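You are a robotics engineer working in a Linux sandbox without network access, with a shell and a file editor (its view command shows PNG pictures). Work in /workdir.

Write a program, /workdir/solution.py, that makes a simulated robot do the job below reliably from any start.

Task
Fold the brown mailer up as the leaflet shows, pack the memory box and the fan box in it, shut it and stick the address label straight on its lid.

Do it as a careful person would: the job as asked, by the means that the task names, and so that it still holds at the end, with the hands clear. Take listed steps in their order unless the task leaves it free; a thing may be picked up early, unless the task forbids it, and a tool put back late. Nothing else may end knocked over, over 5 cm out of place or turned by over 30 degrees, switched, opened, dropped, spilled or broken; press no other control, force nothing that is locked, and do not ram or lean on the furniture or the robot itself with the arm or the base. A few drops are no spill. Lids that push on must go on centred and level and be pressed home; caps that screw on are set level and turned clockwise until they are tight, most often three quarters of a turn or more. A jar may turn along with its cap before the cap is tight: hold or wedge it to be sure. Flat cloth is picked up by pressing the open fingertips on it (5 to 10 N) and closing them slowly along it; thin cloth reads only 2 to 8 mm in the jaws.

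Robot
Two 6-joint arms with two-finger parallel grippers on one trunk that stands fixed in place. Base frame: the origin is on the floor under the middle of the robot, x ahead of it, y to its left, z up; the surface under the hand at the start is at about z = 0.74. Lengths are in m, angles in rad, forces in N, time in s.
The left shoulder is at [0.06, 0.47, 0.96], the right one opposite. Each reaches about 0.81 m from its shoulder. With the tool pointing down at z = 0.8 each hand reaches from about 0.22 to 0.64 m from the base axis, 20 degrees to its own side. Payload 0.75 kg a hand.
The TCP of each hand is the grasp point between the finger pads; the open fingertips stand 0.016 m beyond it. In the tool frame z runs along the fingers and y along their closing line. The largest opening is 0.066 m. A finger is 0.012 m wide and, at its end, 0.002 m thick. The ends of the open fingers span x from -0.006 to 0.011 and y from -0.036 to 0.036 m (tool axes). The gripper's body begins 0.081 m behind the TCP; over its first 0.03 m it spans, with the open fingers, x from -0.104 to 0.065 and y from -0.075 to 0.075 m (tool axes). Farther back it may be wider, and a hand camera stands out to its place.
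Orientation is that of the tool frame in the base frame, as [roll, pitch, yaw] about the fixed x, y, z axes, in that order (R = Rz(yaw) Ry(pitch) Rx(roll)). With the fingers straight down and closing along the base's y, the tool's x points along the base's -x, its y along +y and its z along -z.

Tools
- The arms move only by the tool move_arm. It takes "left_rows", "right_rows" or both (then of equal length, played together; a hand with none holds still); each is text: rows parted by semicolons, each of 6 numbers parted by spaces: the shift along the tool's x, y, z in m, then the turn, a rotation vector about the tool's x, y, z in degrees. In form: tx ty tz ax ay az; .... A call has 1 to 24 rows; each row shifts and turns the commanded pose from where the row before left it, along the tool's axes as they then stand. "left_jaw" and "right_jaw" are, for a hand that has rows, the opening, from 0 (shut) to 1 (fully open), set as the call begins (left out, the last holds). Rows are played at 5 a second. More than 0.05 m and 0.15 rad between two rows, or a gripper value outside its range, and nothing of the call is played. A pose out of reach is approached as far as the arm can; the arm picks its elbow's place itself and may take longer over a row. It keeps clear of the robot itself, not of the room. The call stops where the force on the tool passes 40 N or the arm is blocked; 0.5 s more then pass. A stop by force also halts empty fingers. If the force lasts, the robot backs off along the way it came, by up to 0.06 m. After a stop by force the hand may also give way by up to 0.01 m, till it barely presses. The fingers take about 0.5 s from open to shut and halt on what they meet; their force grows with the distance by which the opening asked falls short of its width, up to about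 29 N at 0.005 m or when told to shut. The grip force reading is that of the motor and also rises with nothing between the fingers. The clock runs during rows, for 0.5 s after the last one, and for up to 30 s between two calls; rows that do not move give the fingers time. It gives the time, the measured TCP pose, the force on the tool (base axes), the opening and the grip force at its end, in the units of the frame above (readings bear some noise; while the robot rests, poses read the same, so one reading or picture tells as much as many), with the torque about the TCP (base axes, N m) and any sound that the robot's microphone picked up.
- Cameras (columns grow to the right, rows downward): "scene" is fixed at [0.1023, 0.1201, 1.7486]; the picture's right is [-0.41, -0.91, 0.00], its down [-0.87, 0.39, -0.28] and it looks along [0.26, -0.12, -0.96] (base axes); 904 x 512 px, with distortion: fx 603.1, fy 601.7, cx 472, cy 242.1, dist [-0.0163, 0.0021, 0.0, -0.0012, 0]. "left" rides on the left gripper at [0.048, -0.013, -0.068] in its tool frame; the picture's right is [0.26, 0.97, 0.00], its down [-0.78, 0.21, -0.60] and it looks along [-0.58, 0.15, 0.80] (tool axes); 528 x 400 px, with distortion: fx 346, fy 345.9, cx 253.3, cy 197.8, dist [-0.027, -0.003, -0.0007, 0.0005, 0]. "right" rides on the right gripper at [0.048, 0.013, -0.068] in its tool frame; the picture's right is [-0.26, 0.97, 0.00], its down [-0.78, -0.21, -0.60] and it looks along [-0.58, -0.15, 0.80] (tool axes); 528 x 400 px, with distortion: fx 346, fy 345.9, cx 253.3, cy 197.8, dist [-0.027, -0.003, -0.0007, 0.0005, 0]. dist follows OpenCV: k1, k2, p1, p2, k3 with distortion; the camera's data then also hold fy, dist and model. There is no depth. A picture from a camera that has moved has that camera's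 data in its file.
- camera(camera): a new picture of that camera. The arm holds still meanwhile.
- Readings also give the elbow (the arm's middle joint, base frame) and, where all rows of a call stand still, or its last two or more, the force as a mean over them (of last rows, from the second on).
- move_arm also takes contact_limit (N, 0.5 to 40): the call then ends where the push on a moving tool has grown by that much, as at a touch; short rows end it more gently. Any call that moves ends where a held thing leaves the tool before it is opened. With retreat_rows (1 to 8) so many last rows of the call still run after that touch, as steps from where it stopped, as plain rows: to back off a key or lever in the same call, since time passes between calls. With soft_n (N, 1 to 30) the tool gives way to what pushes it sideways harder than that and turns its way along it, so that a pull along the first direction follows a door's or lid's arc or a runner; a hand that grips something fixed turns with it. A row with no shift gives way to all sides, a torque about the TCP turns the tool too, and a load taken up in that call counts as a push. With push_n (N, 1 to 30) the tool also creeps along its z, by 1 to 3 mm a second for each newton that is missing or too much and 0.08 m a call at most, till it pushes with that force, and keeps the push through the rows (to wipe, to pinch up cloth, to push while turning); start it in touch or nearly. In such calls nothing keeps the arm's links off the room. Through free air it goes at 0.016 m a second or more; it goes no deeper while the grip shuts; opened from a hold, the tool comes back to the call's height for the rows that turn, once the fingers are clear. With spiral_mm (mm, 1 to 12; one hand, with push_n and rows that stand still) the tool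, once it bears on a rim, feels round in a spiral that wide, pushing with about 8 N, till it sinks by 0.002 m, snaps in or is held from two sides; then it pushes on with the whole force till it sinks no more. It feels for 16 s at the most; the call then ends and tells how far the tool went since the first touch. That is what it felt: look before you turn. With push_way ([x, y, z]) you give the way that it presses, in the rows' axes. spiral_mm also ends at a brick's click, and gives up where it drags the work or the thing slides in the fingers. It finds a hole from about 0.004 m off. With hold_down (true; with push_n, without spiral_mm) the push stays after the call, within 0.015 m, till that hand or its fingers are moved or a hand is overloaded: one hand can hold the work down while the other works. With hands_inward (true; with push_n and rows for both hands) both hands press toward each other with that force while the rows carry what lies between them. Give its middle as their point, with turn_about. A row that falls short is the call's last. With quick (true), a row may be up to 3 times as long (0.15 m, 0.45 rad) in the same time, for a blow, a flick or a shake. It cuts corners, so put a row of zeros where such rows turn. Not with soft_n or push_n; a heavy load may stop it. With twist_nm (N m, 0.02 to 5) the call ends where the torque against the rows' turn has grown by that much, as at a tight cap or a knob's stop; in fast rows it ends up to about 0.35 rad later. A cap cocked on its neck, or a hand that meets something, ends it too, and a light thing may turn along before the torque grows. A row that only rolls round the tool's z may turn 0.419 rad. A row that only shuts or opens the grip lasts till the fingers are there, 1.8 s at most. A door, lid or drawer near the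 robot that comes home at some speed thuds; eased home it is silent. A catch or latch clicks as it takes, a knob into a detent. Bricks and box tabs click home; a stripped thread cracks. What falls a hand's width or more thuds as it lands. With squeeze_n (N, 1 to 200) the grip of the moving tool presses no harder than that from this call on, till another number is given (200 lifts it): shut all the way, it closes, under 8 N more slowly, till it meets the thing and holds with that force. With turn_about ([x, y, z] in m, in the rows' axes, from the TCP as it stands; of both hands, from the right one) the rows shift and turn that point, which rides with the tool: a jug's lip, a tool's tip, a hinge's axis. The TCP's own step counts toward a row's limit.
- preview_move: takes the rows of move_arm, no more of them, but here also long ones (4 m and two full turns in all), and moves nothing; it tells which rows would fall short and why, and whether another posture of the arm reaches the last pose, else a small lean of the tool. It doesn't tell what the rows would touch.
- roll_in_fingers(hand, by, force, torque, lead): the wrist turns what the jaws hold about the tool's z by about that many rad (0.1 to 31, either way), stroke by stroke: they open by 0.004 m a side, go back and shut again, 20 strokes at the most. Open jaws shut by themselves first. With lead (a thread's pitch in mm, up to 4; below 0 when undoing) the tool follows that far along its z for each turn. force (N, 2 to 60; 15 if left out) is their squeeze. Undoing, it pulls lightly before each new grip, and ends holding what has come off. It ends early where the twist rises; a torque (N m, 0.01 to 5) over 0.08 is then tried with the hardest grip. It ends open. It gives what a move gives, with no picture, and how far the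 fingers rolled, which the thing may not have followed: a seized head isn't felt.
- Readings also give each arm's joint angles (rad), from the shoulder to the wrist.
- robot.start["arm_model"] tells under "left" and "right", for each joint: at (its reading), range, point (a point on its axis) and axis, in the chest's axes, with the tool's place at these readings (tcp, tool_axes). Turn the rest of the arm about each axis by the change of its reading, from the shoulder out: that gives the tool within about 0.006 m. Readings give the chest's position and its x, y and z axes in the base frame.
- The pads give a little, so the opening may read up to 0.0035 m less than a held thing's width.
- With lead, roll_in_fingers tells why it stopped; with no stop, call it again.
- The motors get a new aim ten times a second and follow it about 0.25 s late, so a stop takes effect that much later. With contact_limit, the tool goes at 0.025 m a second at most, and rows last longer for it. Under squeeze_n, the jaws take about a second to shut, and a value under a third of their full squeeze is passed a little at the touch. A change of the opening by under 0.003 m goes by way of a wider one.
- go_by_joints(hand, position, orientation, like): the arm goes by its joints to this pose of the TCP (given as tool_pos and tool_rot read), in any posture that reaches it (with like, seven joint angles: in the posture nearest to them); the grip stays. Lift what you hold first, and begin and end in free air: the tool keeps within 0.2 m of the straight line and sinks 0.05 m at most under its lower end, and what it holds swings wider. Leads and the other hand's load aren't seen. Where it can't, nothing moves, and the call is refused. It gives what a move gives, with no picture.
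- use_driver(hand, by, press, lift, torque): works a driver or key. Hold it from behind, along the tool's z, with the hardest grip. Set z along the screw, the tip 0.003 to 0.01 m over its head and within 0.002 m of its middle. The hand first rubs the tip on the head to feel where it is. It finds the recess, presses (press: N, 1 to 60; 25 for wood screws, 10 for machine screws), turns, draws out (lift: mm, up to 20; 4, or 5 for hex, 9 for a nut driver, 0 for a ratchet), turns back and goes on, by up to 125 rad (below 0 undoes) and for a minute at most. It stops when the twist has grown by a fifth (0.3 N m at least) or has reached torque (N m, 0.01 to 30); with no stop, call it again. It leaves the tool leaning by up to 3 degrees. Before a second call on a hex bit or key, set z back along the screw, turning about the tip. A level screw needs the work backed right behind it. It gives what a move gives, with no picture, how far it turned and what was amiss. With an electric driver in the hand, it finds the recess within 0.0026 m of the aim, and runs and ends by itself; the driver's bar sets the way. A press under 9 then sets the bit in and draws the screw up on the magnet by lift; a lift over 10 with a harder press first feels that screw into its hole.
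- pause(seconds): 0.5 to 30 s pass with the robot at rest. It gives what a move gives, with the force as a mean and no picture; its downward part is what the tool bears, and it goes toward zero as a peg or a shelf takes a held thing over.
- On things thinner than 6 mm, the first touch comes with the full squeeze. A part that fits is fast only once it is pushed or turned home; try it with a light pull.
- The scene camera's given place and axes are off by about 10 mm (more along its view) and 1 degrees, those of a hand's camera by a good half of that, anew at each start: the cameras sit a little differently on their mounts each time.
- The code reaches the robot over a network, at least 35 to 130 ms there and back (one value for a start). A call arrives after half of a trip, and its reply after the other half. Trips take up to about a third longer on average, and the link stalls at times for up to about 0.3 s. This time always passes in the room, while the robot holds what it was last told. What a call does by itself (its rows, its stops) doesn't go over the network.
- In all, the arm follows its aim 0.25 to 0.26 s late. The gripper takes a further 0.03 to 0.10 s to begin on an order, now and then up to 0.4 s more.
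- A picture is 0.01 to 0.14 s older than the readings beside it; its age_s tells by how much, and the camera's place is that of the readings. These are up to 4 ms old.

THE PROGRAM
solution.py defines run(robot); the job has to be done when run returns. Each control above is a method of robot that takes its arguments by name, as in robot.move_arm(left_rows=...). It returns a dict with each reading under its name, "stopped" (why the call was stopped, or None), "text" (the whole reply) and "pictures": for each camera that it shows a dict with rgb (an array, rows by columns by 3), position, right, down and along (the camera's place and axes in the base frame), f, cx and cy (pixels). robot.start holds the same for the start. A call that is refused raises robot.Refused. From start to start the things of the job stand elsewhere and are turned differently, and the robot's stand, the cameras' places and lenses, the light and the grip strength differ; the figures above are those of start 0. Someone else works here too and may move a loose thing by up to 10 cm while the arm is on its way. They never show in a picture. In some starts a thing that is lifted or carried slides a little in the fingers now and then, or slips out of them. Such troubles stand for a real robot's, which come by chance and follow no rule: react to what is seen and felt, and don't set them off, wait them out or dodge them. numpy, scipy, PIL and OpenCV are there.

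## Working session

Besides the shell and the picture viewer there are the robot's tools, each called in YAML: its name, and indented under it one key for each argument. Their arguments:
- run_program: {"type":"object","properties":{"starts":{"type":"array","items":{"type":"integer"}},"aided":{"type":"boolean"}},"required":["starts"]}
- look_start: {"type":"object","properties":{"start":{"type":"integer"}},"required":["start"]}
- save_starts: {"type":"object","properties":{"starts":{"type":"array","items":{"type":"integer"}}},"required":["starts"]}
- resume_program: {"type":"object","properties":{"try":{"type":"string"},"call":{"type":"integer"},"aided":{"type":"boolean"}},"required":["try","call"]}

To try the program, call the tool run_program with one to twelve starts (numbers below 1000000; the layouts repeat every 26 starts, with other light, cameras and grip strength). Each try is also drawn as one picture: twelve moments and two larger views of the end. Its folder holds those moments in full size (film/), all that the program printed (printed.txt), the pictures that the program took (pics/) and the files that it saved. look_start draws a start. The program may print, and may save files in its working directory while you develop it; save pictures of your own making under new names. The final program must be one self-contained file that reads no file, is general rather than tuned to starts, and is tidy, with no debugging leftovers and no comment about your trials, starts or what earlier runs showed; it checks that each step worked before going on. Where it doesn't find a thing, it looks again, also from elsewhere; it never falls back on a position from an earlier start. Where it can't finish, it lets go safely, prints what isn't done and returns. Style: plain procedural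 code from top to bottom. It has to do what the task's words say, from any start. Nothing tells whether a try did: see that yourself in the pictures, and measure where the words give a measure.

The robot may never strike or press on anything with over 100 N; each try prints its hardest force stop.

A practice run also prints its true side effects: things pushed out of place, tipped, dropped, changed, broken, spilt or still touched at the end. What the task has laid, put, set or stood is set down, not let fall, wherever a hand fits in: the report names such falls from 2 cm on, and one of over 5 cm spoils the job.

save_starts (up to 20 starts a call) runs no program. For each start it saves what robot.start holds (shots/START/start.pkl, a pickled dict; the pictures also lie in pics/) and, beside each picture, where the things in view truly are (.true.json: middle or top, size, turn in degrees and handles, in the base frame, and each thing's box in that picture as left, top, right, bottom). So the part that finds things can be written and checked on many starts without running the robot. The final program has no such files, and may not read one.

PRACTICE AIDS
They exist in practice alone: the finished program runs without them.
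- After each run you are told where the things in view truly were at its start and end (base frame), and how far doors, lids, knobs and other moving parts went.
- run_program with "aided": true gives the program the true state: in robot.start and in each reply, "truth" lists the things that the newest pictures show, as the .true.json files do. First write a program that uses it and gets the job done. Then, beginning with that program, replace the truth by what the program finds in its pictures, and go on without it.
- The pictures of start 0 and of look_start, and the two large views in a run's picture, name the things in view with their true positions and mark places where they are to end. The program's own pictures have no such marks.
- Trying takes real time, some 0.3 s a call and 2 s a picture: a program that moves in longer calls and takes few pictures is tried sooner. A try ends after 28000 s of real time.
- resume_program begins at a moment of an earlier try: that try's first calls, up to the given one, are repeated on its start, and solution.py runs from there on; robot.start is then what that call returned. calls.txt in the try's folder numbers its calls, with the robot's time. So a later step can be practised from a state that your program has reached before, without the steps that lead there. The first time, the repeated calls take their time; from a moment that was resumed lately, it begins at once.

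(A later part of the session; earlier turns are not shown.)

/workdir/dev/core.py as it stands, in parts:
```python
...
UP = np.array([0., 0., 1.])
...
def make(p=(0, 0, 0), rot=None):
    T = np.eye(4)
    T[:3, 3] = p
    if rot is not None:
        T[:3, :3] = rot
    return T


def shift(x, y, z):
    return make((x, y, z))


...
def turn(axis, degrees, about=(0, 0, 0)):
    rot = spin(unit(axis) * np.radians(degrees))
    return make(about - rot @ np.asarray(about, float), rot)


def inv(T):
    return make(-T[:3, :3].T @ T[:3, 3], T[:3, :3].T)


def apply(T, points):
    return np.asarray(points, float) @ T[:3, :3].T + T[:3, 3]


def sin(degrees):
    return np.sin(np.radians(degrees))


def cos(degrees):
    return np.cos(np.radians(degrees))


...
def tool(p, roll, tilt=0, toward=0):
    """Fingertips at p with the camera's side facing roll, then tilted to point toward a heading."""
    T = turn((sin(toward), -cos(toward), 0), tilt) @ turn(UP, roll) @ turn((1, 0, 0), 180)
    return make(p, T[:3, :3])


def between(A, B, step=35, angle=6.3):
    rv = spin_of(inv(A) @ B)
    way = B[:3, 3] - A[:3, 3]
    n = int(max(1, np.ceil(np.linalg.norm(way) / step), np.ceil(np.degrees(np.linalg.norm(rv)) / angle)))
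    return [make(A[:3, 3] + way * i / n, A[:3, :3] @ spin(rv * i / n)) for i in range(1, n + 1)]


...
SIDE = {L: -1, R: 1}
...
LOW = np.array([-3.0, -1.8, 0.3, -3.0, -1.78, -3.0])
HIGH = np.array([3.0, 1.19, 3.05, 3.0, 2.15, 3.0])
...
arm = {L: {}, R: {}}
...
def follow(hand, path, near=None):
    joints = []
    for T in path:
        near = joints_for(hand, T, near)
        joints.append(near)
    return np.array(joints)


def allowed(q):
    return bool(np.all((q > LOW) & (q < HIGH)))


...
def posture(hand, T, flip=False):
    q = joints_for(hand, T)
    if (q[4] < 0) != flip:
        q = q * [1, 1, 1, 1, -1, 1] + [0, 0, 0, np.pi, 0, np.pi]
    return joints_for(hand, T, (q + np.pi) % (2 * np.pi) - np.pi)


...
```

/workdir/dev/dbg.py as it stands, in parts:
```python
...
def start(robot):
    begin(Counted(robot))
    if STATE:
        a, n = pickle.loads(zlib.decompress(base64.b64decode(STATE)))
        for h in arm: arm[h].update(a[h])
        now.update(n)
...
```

resume_program:
  try: "013_start1"
  call: 76
  aided: true

```text
start 1: the program ran to its end; ended at 271 s after 36 calls; force stops 0; side effects: none; picture: runs/015_start1/film.png
truly, at the start (base frame, m): brown mailer middle [0.364, 0.248, 0.741], turned -72.0 degrees; memory box middle [0.339, -0.088, 0.748], turned -11.0 degrees; brown mailer inside top [0.368, 0.249, 0.743], turned -72.0 degrees; fan box middle [0.404, -0.174, 0.751], turned 10.0 degrees; address label middle [0.389, -0.307, 0.815], turned -99.0 degrees; brown mailer back wall middle [0.45, 0.276, 0.741], turned to -0.0 degrees (shut 90.0, open 0.0); brown mailer right outer wall middle [0.404, 0.127, 0.741], turned to -0.0 degrees (shut 90.0, open 0.0); brown mailer front wall middle [0.278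, 0.219, 0.741], turned to 0.0 degrees (shut 90.0, open 0.0); brown mailer right back ear middle [0.485, 0.167, 0.741], turned to 0.0 degrees (shut 90.0, open 0.0); label feeder middle [0.414, -0.311, 0.777], turned -99.0 degrees; brown mailer right front ear middle [0.316, 0.11, 0.741], turned to -0.0 degrees (shut 90.0, open 0.0); brown mailer right wall top middle [0.416, 0.091, 0.741], turned to 0.0 degrees (shut 90.0, open 0.0); brown mailer left outer wall middle [0.324, 0.368, 0.741], turned to -0.0 degrees (shut 90.0, open 0.0); brown mailer left back ear middle [0.412, 0.385, 0.741], turned to 0.0 degrees (shut 90.0, open 0.0); mailer leaflet middle [0.603, -0.158, 0.873], turned -88.0 degrees; brown mailer lid middle [0.534, 0.304, 0.741], turned to -0.0 degrees (shut 90.0, open 0.0)
truly, at the end (base frame, m): brown mailer middle [0.357, 0.231, 0.742], turned -90.0 degrees; memory box middle [0.339, -0.088, 0.748], turned -11.0 degrees; brown mailer inside top [0.361, 0.231, 0.743], turned -90.0 degrees; fan box middle [0.404, -0.174, 0.751], turned 10.0 degrees; address label middle [0.389, -0.307, 0.815], turned -99.0 degrees; brown mailer left wall top middle [0.357, 0.396, 0.742], turned to -0.1 degrees (shut 90.0, open 0.0); brown mailer left outer wall middle [0.357, 0.359, 0.742], turned to 0.0 degrees (shut 90.0, open 0.0); brown mailer left inner wall middle [0.356, 0.433, 0.741], turned to 0.1 degrees (shut 90.0, open 0.0); brown mailer left back ear middle [0.446, 0.347, 0.742], turned to 0.2 degrees (shut 90.0, open 0.0); brown mailer left front ear middle [0.268, 0.346, 0.742], turned to 0.1 degrees (shut 90.0, open 0.0); brown mailer back wall middle [0.448, 0.232, 0.742], turned to 0.0 degrees (shut 90.0, open 0.0); brown mailer front wall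 middle [0.267, 0.231, 0.742], turned to 0.0 degrees (shut 90.0, open 0.0); brown mailer left lid wing middle [0.536, 0.322, 0.765], turned to 71.1 degrees (shut 90.0, open 0.0); brown mailer lid middle [0.537, 0.232, 0.742], turned to -0.0 degrees (shut 90.0, open 0.0); brown mailer right outer wall middle [0.358, 0.104, 0.741], turned to -0.0 degrees (shut 90.0, open 0.0); brown mailer right back ear middle [0.447, 0.117, 0.742], turned to 0.6 degrees (shut 90.0, open 0.0)
truly, parts that move: brown mailer back wall turns from 90 (shut) to 0 (open) degrees: -0 at the start, -0.1 to -0 on the way, 0 at the end; brown mailer right outer wall turns from 90 (shut) to 0 (open) degrees: -0 at the start, -0 to 1.9 on the way, -0 at the end; brown mailer front wall turns from 90 (shut) to 0 (open) degrees: 0 at the start, 0 to 0 on the way, 0 at the end; brown mailer right back ear turns from 90 (shut) to 0 (open) degrees: 0 at the start, 0 to 0.6 on the way, 0.6 at the end; brown mailer right front ear turns from 90 (shut) to 0 (open) degrees: -0 at the start, -0 to -0 on the way, -0 at the end; brown mailer right wall top turns from 90 (shut) to 0 (open) degrees: 0 at the start, 0 to 0 on the way, 0 at the end; brown mailer left outer wall turns from 90 (shut) to 0 (open) degrees: -0 at the start, -0.1 to 0.1 on the way, 0 at the end; brown mailer left back ear turns from 90 (shut) to 0 (open) degrees: 0 at the start, 0 to 0.3 on the way, 0.2 at the end
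```

```bash
cd /workdir && dev/r 3 1
```

```text
runs/015_start1 16:07:20
#44 gripped l(-91,193,23)e(0,1,0)F(2,8,-5)w1.9 M(0,-0,1)y-78t0 llw=60
#47 (120, 119.3, 68.6) M(4,-2,2)y-79t0 llw=69
#52 (120, 119.7, 70.8) M(5,-2,2)y-80t0 llw=71
#57 (120, 119.5, 71.1) M(4,1,2)y-80t0 llw=71
#62 x l(-56,189,38)e(2,-2,-2)F(-0,-2,-4)w10.0 M(17,-1,11)y-81t4 llw=104 row=2
#63 y l(-28,192,27)e(-2,1,-0)F(-8,-8,4)w66.1 M(22,-6,1)y-87t0 llw=75
#64 140 l(-22,193,19)e(-2,2,2)F(-9,-10,5)w65.7 M(26,-8,2)y-90t0 llw=73
#65 160 l(-16,198,18)e(-3,7,13)F(-10,-12,17)w64.2 M(31,-3,2)y-90t0 llw=75
#66 175 l(-12,202,18)e(-2,11,24)F(-13,-15,26)w63.7 M(34,0,2)y-90t0 llw=76
#68 free l(-16,191,90)e(-0,-0,-1)F(0,-1,-4)w65.9 M(34,-1,2)y-90t0 llw=71
MARK a 68
#70 over l(-206,1,10)e(-0,1,-0)F(1,1,4)w65.9 M(0,0,2)y-90t0 llw=71 riw=1
#71 down l(-206,1,3)e(-0,1,7)F(-2,-7,32)w65.4 M(0,0,2)y-90t0 liw=1 llw=71 lwt=-1 riw=1
#73 shut l(-204,1,2)e(2,1,7)F(-1,-8,35)w60.2 M(0,0,2)y-90t0 liw=1 llw=71 lwt=-1
#74 15 l(-196,2,9)e(7,2,5)F(2,-10,24)w43.6 M(-1,1,2)y-90t0 liw=1 llw=71
#75 30 l(-198,-1,11)e(1,-1,-1)F(-3,-4,2)w22.4 M(-11,-1,2)y-90t0 llw=71
#76 55 l(-187,-0,20)e(1,-0,-2)F(-4,-4,4)w0.1 M(-11,-1,2)y-90t0 llw=71
MARK b 76
```

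```bash
cd /workdir
python3 -c "
import pickle;d=pickle.load(open('shots/0/start.pkl','rb'));m=d['arm_model']['left'];print([j['range'] for j in (m['joints'] if 'joints' in m else m.values()) if isinstance(j,dict)])"
cat > dev/part_1model.py <<'E'


# ---------------------------------------------------------------- the mailer

def both_halves(half):
    return half + [(-u, v) for u, v in half[::-1]]


# Each panel: the panel it hangs on, a point of its crease, the way it leads out, its outline on the flat blank.
PANELS = {
    'floor': (None, (0, 0), 0, both_halves([(93.3, -56.5), (93.3, 56.5)])),
    'front': ('floor', (0, -56.5), -90,
              both_halves([(3, -114.3), (8.3, -117.8), (10.8, -124.5), (90, -124.5), (90, -56.5)])),
    'back': ('floor', (0, 56.5), 90, both_halves([(90, 56.5), (90, 124.7)])),
    'lid': ('back', (0, 124.7), 90, both_halves([(82, 124.7), (82, 234)])),
    'tuck': ('lid', (0, 234), 90,
             both_halves([(77.2, 234), (77.2, 277), (75.7, 284), (71.5, 290.5), (65, 294.8), (58, 296.3)]))}
for side, sign in SIDE.items():
    ear = [(90, 59.5), (139.5, 59.5), (142.5, 62.5), (142.5, 106.4), (118, 120.6), (90, 122.5)]
    for name, parent, outline in (
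            ('front ear', 'front', [(u, -v) for u, v in ear[::-1]]),
            ('back ear', 'back', ear),
            ('outer', 'floor', [(93.3, -58), (161.3, -58), (161.3, 58), (93.3, 58)]),
            ('top', side + ' outer', [(161.3, -54), (168.1, -53.7), (168.1, 53.7), (161.3, 54)]),
            ('inner', side + ' top', [(168.1, -53.7), (234, -50.8), (234, 50.8), (168.1, 53.7)]),
            ('wing', 'lid', [(82, 127), (92, 128.6), (102, 133), (112.1, 140.4), (122.1, 150.4), (133.5, 164),
                             (141.5, 175), (141.5, 207.3), (82, 228.4)])):
        PANELS[side + ' ' + name] = (parent, (sign * outline[0][0], 0), 90 - 90 * sign,
                                     [(sign * u, v) for u, v in outline[::sign]])
FLAT = dict.fromkeys(PANELS, 0.)


def crease(name, angle):
    _, point, out, _ = PANELS[name]
    return turn((sin(out), -cos(out), 0), angle, (*point, 1.5))


def panel(angles, name):
    """Takes points of the flat blank to where they lie in the mailer's frame with the creases at these angles."""
    parent = PANELS[name][0]
    return np.eye(4) if parent is None else panel(angles, parent) @ crease(name, angles[name])


def bite(u, v, toward, hand_up):
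    """A hand that holds the flat blank at (u, v) between its pads, pointing toward a heading; hand_up is 1 or -1."""
    z, y = np.array([cos(toward), sin(toward), 0]), hand_up * UP
    return make((u, v, 1.5), np.column_stack([np.cross(y, z), y, z]))


def folding(name, hold, first, *later):
    """The poses of a hand that holds a panel while the creases go through these angles."""
    poses = [panel(first, name) @ hold]
    for change in later:
        n = int(sum(abs(angle - first[key]) for key, angle in change.items()) / 5.5) + 1
        for i in range(1, n + 1):
            angles = {**first, **{key: first[key] + (angle - first[key]) * i / n for key, angle in change.items()}}
            poses.append(panel(angles, name) @ hold)
        first = angles
    return poses
E
cat > dev/geo.py <<'E'
exec(open('/workdir/dev/core.py').read()); exec(open('/workdir/dev/part_1model.py').read())
np.set_printoptions(precision=0,suppress=True,linewidth=200)
for h in arm: arm[h].update(errors=np.zeros(17),q=np.array([.5,.3,1.4,0,1.4,.5]))
def boxpts(x,y,z,n=6):
    g=np.stack(np.meshgrid(*[np.linspace(a,b,max(2,int(abs(b-a)/n)+1)) for a,b in (x,y,z)]),-1).reshape(-1,3)
    return g[(np.isin(g[:,0],x)|np.isin(g[:,1],y)|np.isin(g[:,2],z))]
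def gripper(w,hand=L):
    f=np.array([(a*(5.2+.34*d),w/2+b*(2.3+.26*d),-d) for d in np.linspace(0,76,20) for a in np.linspace(-1,1,5) for b in (0,.5,1)]); s=SIDE[hand]
    return dict(finger=np.r_[f,f*[1,-1,1]],rail=boxpts((-18,12),(-75,75),(-126,-97)),cam=boxpts((25,62),(13*s-18,13*s+18),(-116,-82)),big=boxpts((-119,-30),(-25,25),(-156,-111)),body=boxpts((-33,27),(-40,40),(-240,-126)))
def dist(P,ang,name):
    q=apply(inv(panel(ang,name)),P); poly=np.array(PANELS[name][3],float); hull=cv2.convexHull(poly.astype(np.float32))[:,0]
    e=np.roll(hull,-1,0)-hull; n=np.c_[e[:,1],-e[:,0]]/np.linalg.norm(e,axis=1)[:,None]
    d=((q[:,None,:2]-hull)*n).sum(2).max(1); return np.hypot(np.maximum(d,0),q[:,2]-1.5)-1.5
def clear(T,w,ang,skip=(),hand=L,lim=8):
    out=[]
    for k,P in gripper(w,hand).items():
        P=apply(T,P)
        if P[:,2].min()<lim: out.append('%s/table %.0f'%(k,P[:,2].min()))
        for n in PANELS:
            if k=='finger' and n in skip: continue
            d=dist(P,ang,n).min()
            if d<lim: out.append('%s/%s %.0f'%(k,n,d))
    return out
HULL=np.concatenate([boxpts(*b,n=40) for b in (((-18,12),(-75,75),(-126,-97)),((25,62),(-31,31),(-116,-82)),((-119,-30),(-25,25),(-156,-111)),((-33,27),(-40,40),(-240,-126)),((-5,5),(-36,36),(0,-1)))])
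def platform(T):
    P=apply(T,HULL); return np.hypot(np.maximum(P[:,0]-175,0),np.maximum(P[:,2]-93,0)).min()
def feasible(poses,hand=L):
    if min(platform(T) for T in poses)<32: return 'p'
    r='x'
    for flip in (False,True):
        Q=follow(hand,poses,posture(hand,poses[0],flip))
        if allowed(Q):
            if abs(np.diff(Q,axis=0)).max()<.35: return '#' if not flip else '+'
            r='s'
    return r
def maps(ops,yaws=(-110,-90,-70,-50),hand=L,ys=range(460,199,-40),xs=range(460,319,-20)):
    for name,variants in ops.items():
        print(name)
        for x in xs:
            print(x,' | '.join('  '.join(''.join(feasible([shift(x,y,0)@turn(UP,yaw)@T for T in poses],hand) for y in ys) for yaw in yaws) for poses in variants))
E
cat > /tmp/g1.py <<'E'
exec(open('/workdir/dev/geo.py').read())
def pinch(u,v,out,roll,w=60):
    e=np.array([cos(out),sin(out),0]); E=np.array([u,v,3.])
    return [turn(np.cross(e,UP),a,E-w*e)@tool(E-w/2*e,roll) for a in range(0,61,5)]
A=dict(FLAT); W={**A,'front':90,'back':90}; E={**W,**{k:85 for k in A if 'ear' in k}}
ops={}
ops['front']=[pinch(50,-124.5,-90,r)[::-1]+between(tool((50,-94,3),r),panel({**A,'front':70},'front')@bite(50,-100,90,f))+folding('front',bite(50,-110,90,f),{**A,'front':70},{'front':150}) for r,f in ((0,-1),(180,1))]
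print([ (panel({**A,'front':90},'front')@bite(0,-100,90,f))[:3,0] for f in (1,-1)])
b=bite(-130,102,-50,-1); print(b[:3,0]*10)
ops['back']=[pinch(-112,121,90,180),folding('left back ear',b,{**A,'back':45},{'back':90},{'back':150,'left back ear':-10},{'back':90,'left back ear':0},{'left back ear':140})]
for ch in [{'back':45},{'back':90},{'back':150,'left back ear':-10}]+[{'left back ear':a} for a in (30,60,90,120,140)]: print(ch,clear(panel({**W,**ch},'left back ear')@b,3,{**W,**ch},['left back ear']))
ops['rbe']=[folding('right back ear',bite(130,102,-130,1),W,{'right back ear':140})]
ops['sides']=[folding(s+' inner',bite(SIDE[s]*205,-15,90+90*SIDE[s],-SIDE[s]),{**E,s+' inner':70},{s+' outer':65,s+' top':50,s+' inner':50}) for s in SIDE]
print([p[0][:3,0] for p in ops['sides']])
maps(ops)
E
python3 /tmp/g1.py
```

```text
[]
[array([-1., -0., -0.]), array([1., 0., 0.])]
[-8. -6.  0.]
{'back': 45} []
{'back': 90} []
{'back': 150, 'left back ear': -10} []
{'left back ear': 30} []
{'left back ear': 60} []
{'left back ear': 90} []
{'left back ear': 120} ['cam/front -0', 'big/tuck 3']
{'left back ear': 140} ['rail/lid -1', 'big/tuck -1']
[array([0., 1., 0.]), array([0., 1., 0.])]
front
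460 #xxxxxx  xxxxxxx  xxxxxxx  xxxxxxx | #xxxxxx  xxxxxxx  xxxxxxx  xxxxxxx
440 s##xxxx  ##xxxxx  #xxxxxx  xxxxxxx | ###xxxx  #xxxxxx  ##xxxxx  #####xx
420 s###xxx  #ss#xxx  xxxxxxx  xxxxxxx | s###xxx  #s#xxxx  ####xxx  #######
400 s####xx  sss#xxx  xxxxxxx  xxxxxxx | s####xx  sss##xx  s#####x  #######
380 ppppppp  ssxxxxx  xxxxxxx  xxxxxxx | ppppppp  sss###x  s######  #######
360 ppppppp  ppppppp  xxxxxxx  xxxxxxx | ppppppp  ppppppp  s######  #######
340 ppppppp  ppppppp  ppppppp  xxxxxxx | ppppppp  ppppppp  ppppppp  #######
320 ppppppp  ppppppp  ppppppp  ppppppp | ppppppp  ppppppp  ppppppp  #######
back
460 xxxxxss  xxsssss  ssssss#  sss#### | xxxxxxx  xxxxxxx  xxx+++s  ppppppp
440 xxxxxx#  xxsssss  xsssss#  sss#### | xxxxxxx  xxxxxxx  ppppppp  ppppppp
420 xxxxxxs  xxsssss  ssssss#  ssss### | xxxxxxx  xxxxxxx  ppppppp  ppppppp
400 xxxxxss  xxsssss  ssssss#  ppppppp | xxxxxxx  xxxxxx+  ppppppp  ppppppp
380 xxxxxss  xxsssss  ppppppp  ppppppp | xxxxxxx  xxxxx++  ppppppp  ppppppp
360 xxxxxxs  xxsssss  ppppppp  ppppppp | xxxxxxx  ppppppp  ppppppp  ppppppp
340 xxxxs#x  ppppppp  ppppppp  ppppppp | xxxxxxx  ppppppp  ppppppp  ppppppp
320 xxxxs#s  ppppppp  ppppppp  ppppppp | xxxxxxx  ppppppp  ppppppp  ppppppp
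rbe
460 +ssssxx  sssxxxx  xxxxxxx  xxxxxxx
440 ++ssssx  sssxxxx  sxxxxxx  xxxxxxx
420 +++sssx  +sssxxx  sxxxxxx  xxxxxxx
400 ++++ssx  +++sxxx  +sxxxxx  xxxxxxx
380 +++++sx  ++++xxx  +++xxxx  xx#xxxx
360 +++++ss  ++++sxx  +++xxxx  +x##xxx
340 ppppppp  +++++xx  ++++xxx  ++##xxx
320 ppppppp  +++++xx  ++++#xx  ++###xx
sides
460 xxxxxxx  xxxxxxx  xxxxxxx  xxxxxxx | xxxxxxx  xxxxxxx  xxxxxxx  xxxxxxx
440 xxxxxxx  xxxxxxx  xxxxxxx  xxxxxxx | xxxxxxx  xxxxxxx  xxxxxxx  xxxxxxx
420 xxxxxxx  xxxxxxx  xxxxxxx  xxxxxxx | xxxxxxx  xxxxxxx  xxxxxxx  xxxxxxx
400 xxxxxxx  xxxxxxx  xxxxxxx  ppppppp | xxxxxxx  xxxxxxx  xxxxxxx  xxxxxxx
380 xxxxxxx  xxxxxxx  xxxxxxx  ppppppp | xxxxxxx  xxxxxxx  xxxxxxx  xxxxxxx
360 xxxxxxx  xxxxxxx  xxxxxxx  ppppppp | xxxxxxx  xxxxxxx  xxxxxxx  xxxxxxx
340 ppppppp  ppppppp  xxxxxxx  ppppppp | xxxxxxx  ppppppp  ppppppp  ppppppp
320 ppppppp  ppppppp  ppppppp  ppppppp | ppppppp  ppppppp  ppppppp  ppppppp
```

```bash
cd /workdir && python3 -c "
import pickle;d=pickle.load(open('shots/0/start.pkl','rb'));m=d['arm_model']['left'];print(m.get('range'))"
python3 - <<'E'
s=open('dev/geo.py').read()
s=s.replace("            r='s'\n","            r='s'\n        elif r=='x': r=str(np.maximum(LOW-Q,Q-HIGH).max(0).argmax())\n")
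open('dev/geo.py','w').write(s)
s=open('/tmp/g1.py').read()
s=s[:s.index("ops['front']")]+'''
for s in SIDE: ops[s]=[folding(s+' inner',bite(SIDE[s]*205,-15,90+90*SIDE[s],f*SIDE[s]),{**E,s+' inner':70},{s+' outer':60,s+' top':45,s+' inner':45}) for f in (-1,1)]
maps(ops,xs=(440,400,360))
'''
open('/tmp/g2.py','w').write(s)
E
python3 /tmp/g2.py
```

```text
[[-3.05433, 3.05433], [-1.81514, 1.22173], [0.0, 0.0], [0.03491, 3.10669], [-3.05433, 3.05433], [-1.8326, 2.19911], [-3.05433, 3.05433]]
left
440 5555555  5555555  5555555  5555555 | #######  #######  #######  #####ss
400 5555555  5555555  5555555  ppppppp | #######  #######  #######  ppppppp
360 5555555  5555555  5555555  ppppppp | #######  #######  #######  ppppppp
right
440 5555555  5555555  5555555  5555555 | #######  ######1  ####111  ##11111
400 5555555  5555555  5555555  5555555 | #######  ######1  #####11  ####111
360 5555555  5555555  5555555  5555555 | #######  #######  ######1  ###ss11
```

```bash
cd /workdir && cat > dev/top.py <<'E'
import pickle,numpy as np,cv2,sys
tiles=[]
for s in map(int,sys.argv[1:]):
    d=pickle.load(open(f'shots/{s}/start.pkl','rb'))['pictures']['scene']
    X,Y=np.meshgrid(np.arange(.9,.1,-.0033),np.arange(.9,-.55,-.0033),indexing='ij'); P=np.stack([X,Y,X*0+.74],-1)-d['position']
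    z=P@d['along']; u=d['f']*(P@d['right'])/z+d['cx']; v=d['f']*(P@d['down'])/z+d['cy']
    t=cv2.remap(d['rgb'],u.astype(np.float32),v.astype(np.float32),cv2.INTER_LINEAR)
    for x in np.arange(.2,.9,.1):
        for y in np.arange(-.5,.9,.1): cv2.circle(t,(int((.9-y)/.0033),int((.9-x)/.0033)),2 if abs(y)<.01 or abs(x-.4)<.01 else 1,(255,0,0),-1)
    cv2.putText(t,str(s),(5,20),0,.7,(0,255,0),2); tiles.append(t)
cv2.imwrite('/tmp/a.png',np.vstack([np.hstack(tiles[i:i+4]) for i in range(0,len(tiles),4)])[...,::-1])
E
python3 dev/top.py 0 1 2 3 4 6 7 9 10 11 12 14 15 16 18 19 20 21 22 23
```

```text
(no output)
```

View /tmp/a.png

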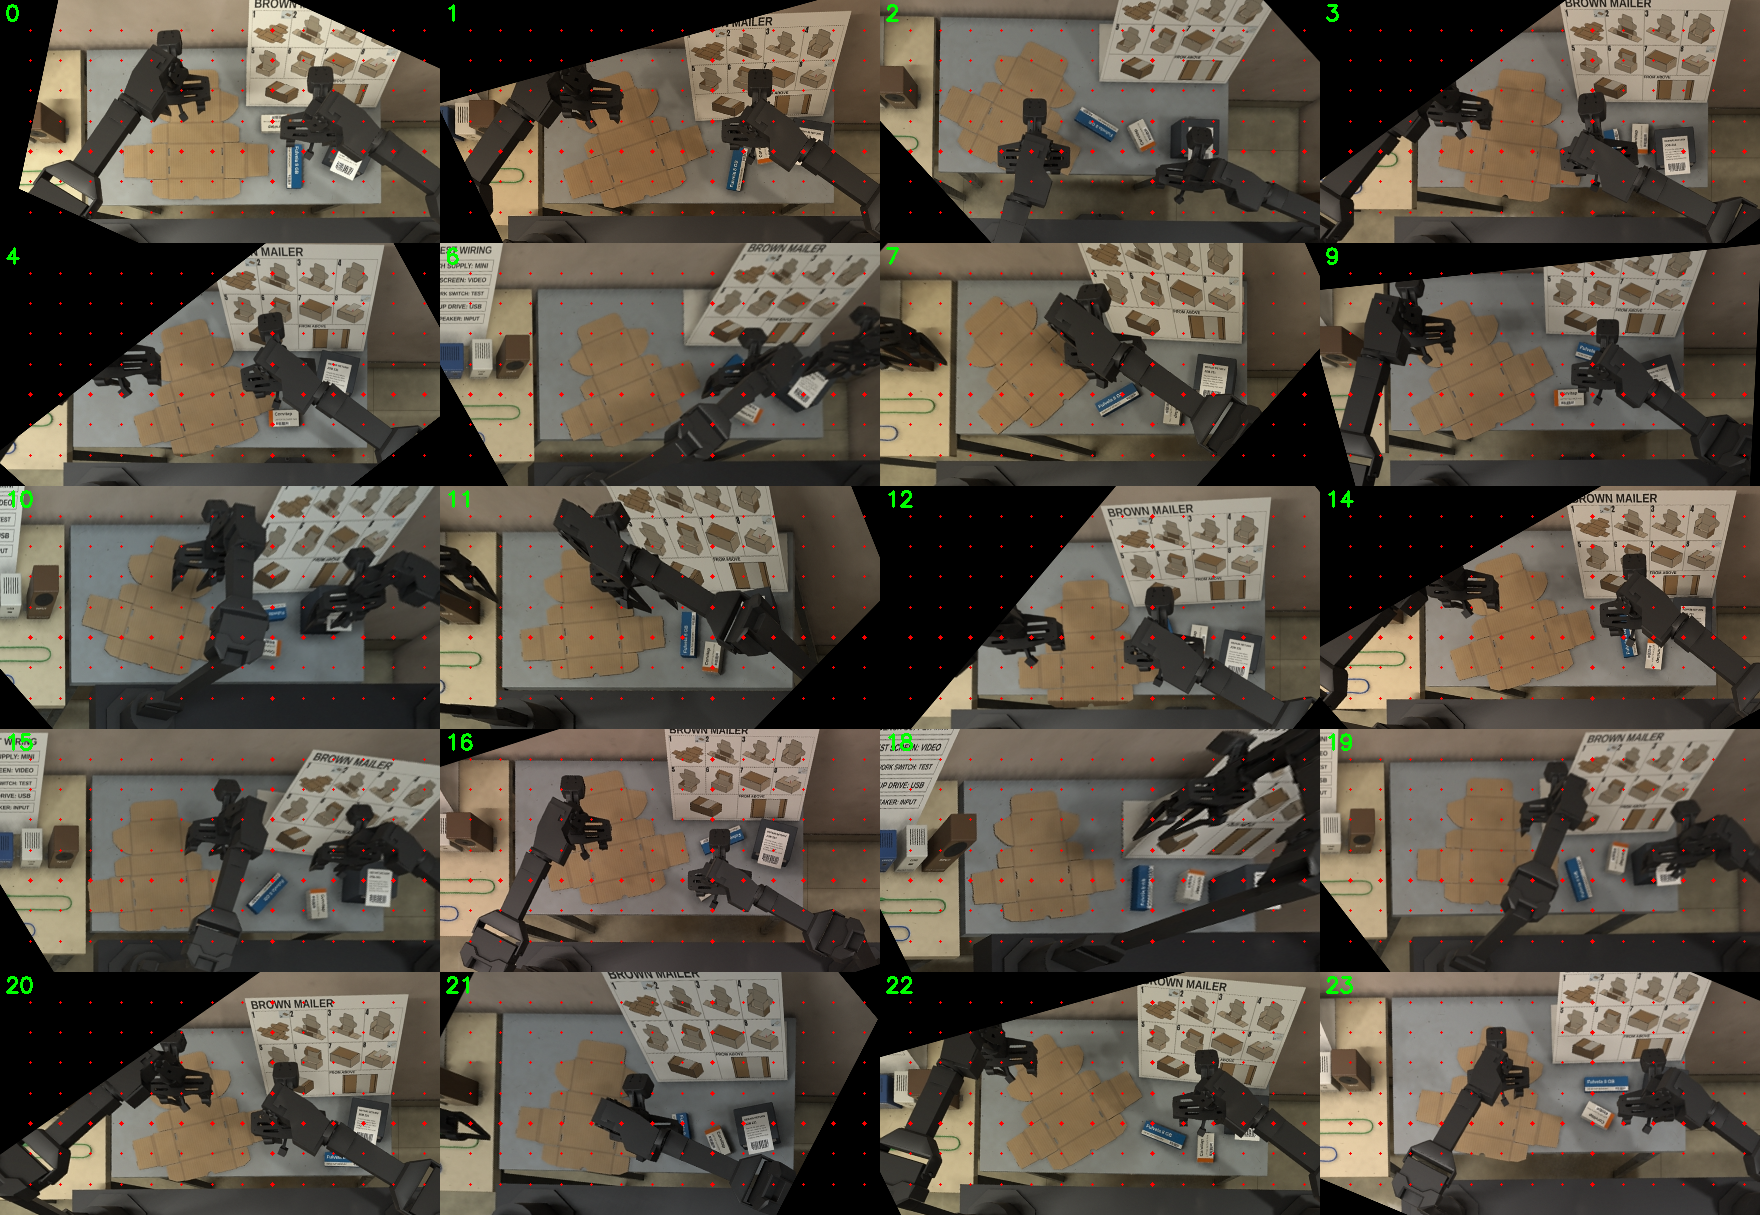

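```bash
cd /workdir
sed -i 's/^LOW = .*/LOW = np.array([-3.02, -1.78, 0.3, -3.02, -1.8, -3.02])/; s/^HIGH = .*/HIGH = np.array([3.02, 1.205, 3.07, 3.02, 2.17, 3.02])/' dev/core.py
python3 - <<'E'
s=open('/tmp/g1.py').read()
s=s[:s.index("ops['front']")]+'''
ops['front']=[pinch(u,-124.5,-90,180)[::-1]+between(tool((u,-94,3),180),panel({**A,'front':70},'front')@bite(u,-100,90+k,1))+folding('front',bite(u,-110,90+k,1),{**A,'front':70},{'front':150}) for u,k in ((-40,0),(40,0),(40,-10))]
b=bite(-130,102,-50,-1)
ops['backpinch, wall']=[pinch(-112,121,90,180),pinch(112,121,90,180),folding('left back ear',b,{**A,'back':45},{'back':90},{'back':150,'left back ear':-10})]
ops['lbe']=[folding('left back ear',bite(-130,102,-90+k,-1),W,{'left back ear':140}) for k in (30,40,50)]
ops['rbe']=[folding('right back ear',bite(130,102,-90-k,1),W,{'right back ear':140}) for k in (30,40,50)]
ops['fe']=[folding(s+' front ear',bite(SIDE[s]*128,-102,90-25*SIDE[s],SIDE[s]),W,{s+' front ear':140}) for s in SIDE]
ops['sides']=[pinch(SIDE[s]*234,0,90-90*SIDE[s],-90)[::-1]+between(tool((SIDE[s]*204,0,3),-90),panel({**E,s+' inner':70},s+' inner')@bite(SIDE[s]*205,-25,90+70*SIDE[s],SIDE[s]))+folding(s+' inner',bite(SIDE[s]*205,-25,90+70*SIDE[s],SIDE[s]),{**E,s+' inner':70},{s+' outer':65,s+' top':50,s+' inner':50}) for s in SIDE]
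maps(ops,xs=(420,400,380),yaws=(-100,-90,-80),ys=range(420,239,-30))
'''
open('/tmp/g2.py','w').write(s)
E
python3 /tmp/g2.py
```

```text
front
420 #####11  ##sss#1  ssss### | ####111  ss##111  s###111 | sss#111  s##ss11  ssssss1
400 s######  #sssss#  ssss### | #sss#11  sss##11  s#####1 | sss###1  s#sssss  ssssss#
380 s##ssss  #sssss#  ppppppp | ppppppp  sss####  ss##### | ppppppp  s#sssss  ssssss#
backpinch, wall
420 555s#ss  5s#ssss  #ssssss | sssss##  sss####  s###### | 5555555  5555555  555++++
400 5555#ss  5s#ssss  #ssssss | sssss##  sss####  s###### | 5555555  555555+  ppppppp
380 555s#ss  5s#ssss  #ssssss | sssss##  sss####  s###### | 5555555  55555++  ppppppp
lbe
420 sssssss  sssssss  sssssss | ++++sss  ++++++s  +++++++ | +++++++  +++++++  +++++++
400 sssss#s  sssssss  sssssss | +++++++  +++++++  +++++++ | +++++++  +++++++  +++++++
380 sssssss  sssssss  sssssss | +++++++  +++++++  +++++++ | +++++++  +++++++  +++++++
rbe
420 #sssss1  sssss11  ssss111 | ++sss33  ssss333  ss33333 | ++++333  ++33333  3333333
400 sssssss  ssssss1  sssss11 | +++ss33  ++ss333  +ss3333 | ++++333  ++33333  +333333
380 sssssss  sssssss  ssssss1 | ++++ss3  +++ss33  +++3333 | ++++333  +++3333  +333331
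fe
420 sssssss  sssssss  sssssss | ssss###  sss####  ss#####
400 sssssss  sssssss  sssssss | sssss##  ssss###  sss####
380 sssssss  sssssss  sssssss | sssss##  ssss###  ssss###
sides
420 s######  s#sssss  sssssss | sssssss  sssssss  sssssss
400 sss####  sssssss  sssssss | sssssss  sssssss  sssssss
380 sssssss  sssssss  sssssss | sssssss  sssssss  sssss#s
```

```bash
cd /workdir && ls && ls dev && wc -l dev/*.py
```

```text
dev
pics
runs
shots
solution.py
start0
summ.py
b
cal.pkl
calfit.py
calfit2.py
calfit3.py
calvals.py
core.py
dbg.py
dims.py
e1.py
e2.py
e3.py
e4.py
e5.py
e6.py
e7.py
e8.py
e9.py
flatfit.py
geo.py
kin.py
lib0.py
lib1.py
mock.py
mont.py
outline.py
outline2.py
part_1model.py
r
servofit.py
top.py
   29 dev/calfit.py
   38 dev/calfit2.py
   50 dev/calfit3.py
    1 dev/calvals.py
  291 dev/core.py
   51 dev/dbg.py
   18 dev/dims.py
   18 dev/e1.py
   28 dev/e2.py
   26 dev/e3.py
   19 dev/e4.py
   23 dev/e5.py
   27 dev/e6.py
   25 dev/e7.py
   30 dev/e8.py
   23 dev/e9.py
   57 dev/flatfit.py
   41 dev/geo.py
   18 dev/kin.py
   30 dev/lib0.py
   67 dev/lib1.py
   36 dev/mock.py
   12 dev/mont.py
   54 dev/outline.py
   63 dev/outline2.py
   59 dev/part_1model.py
   19 dev/servofit.py
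   11 dev/top.py
 1164 total
```

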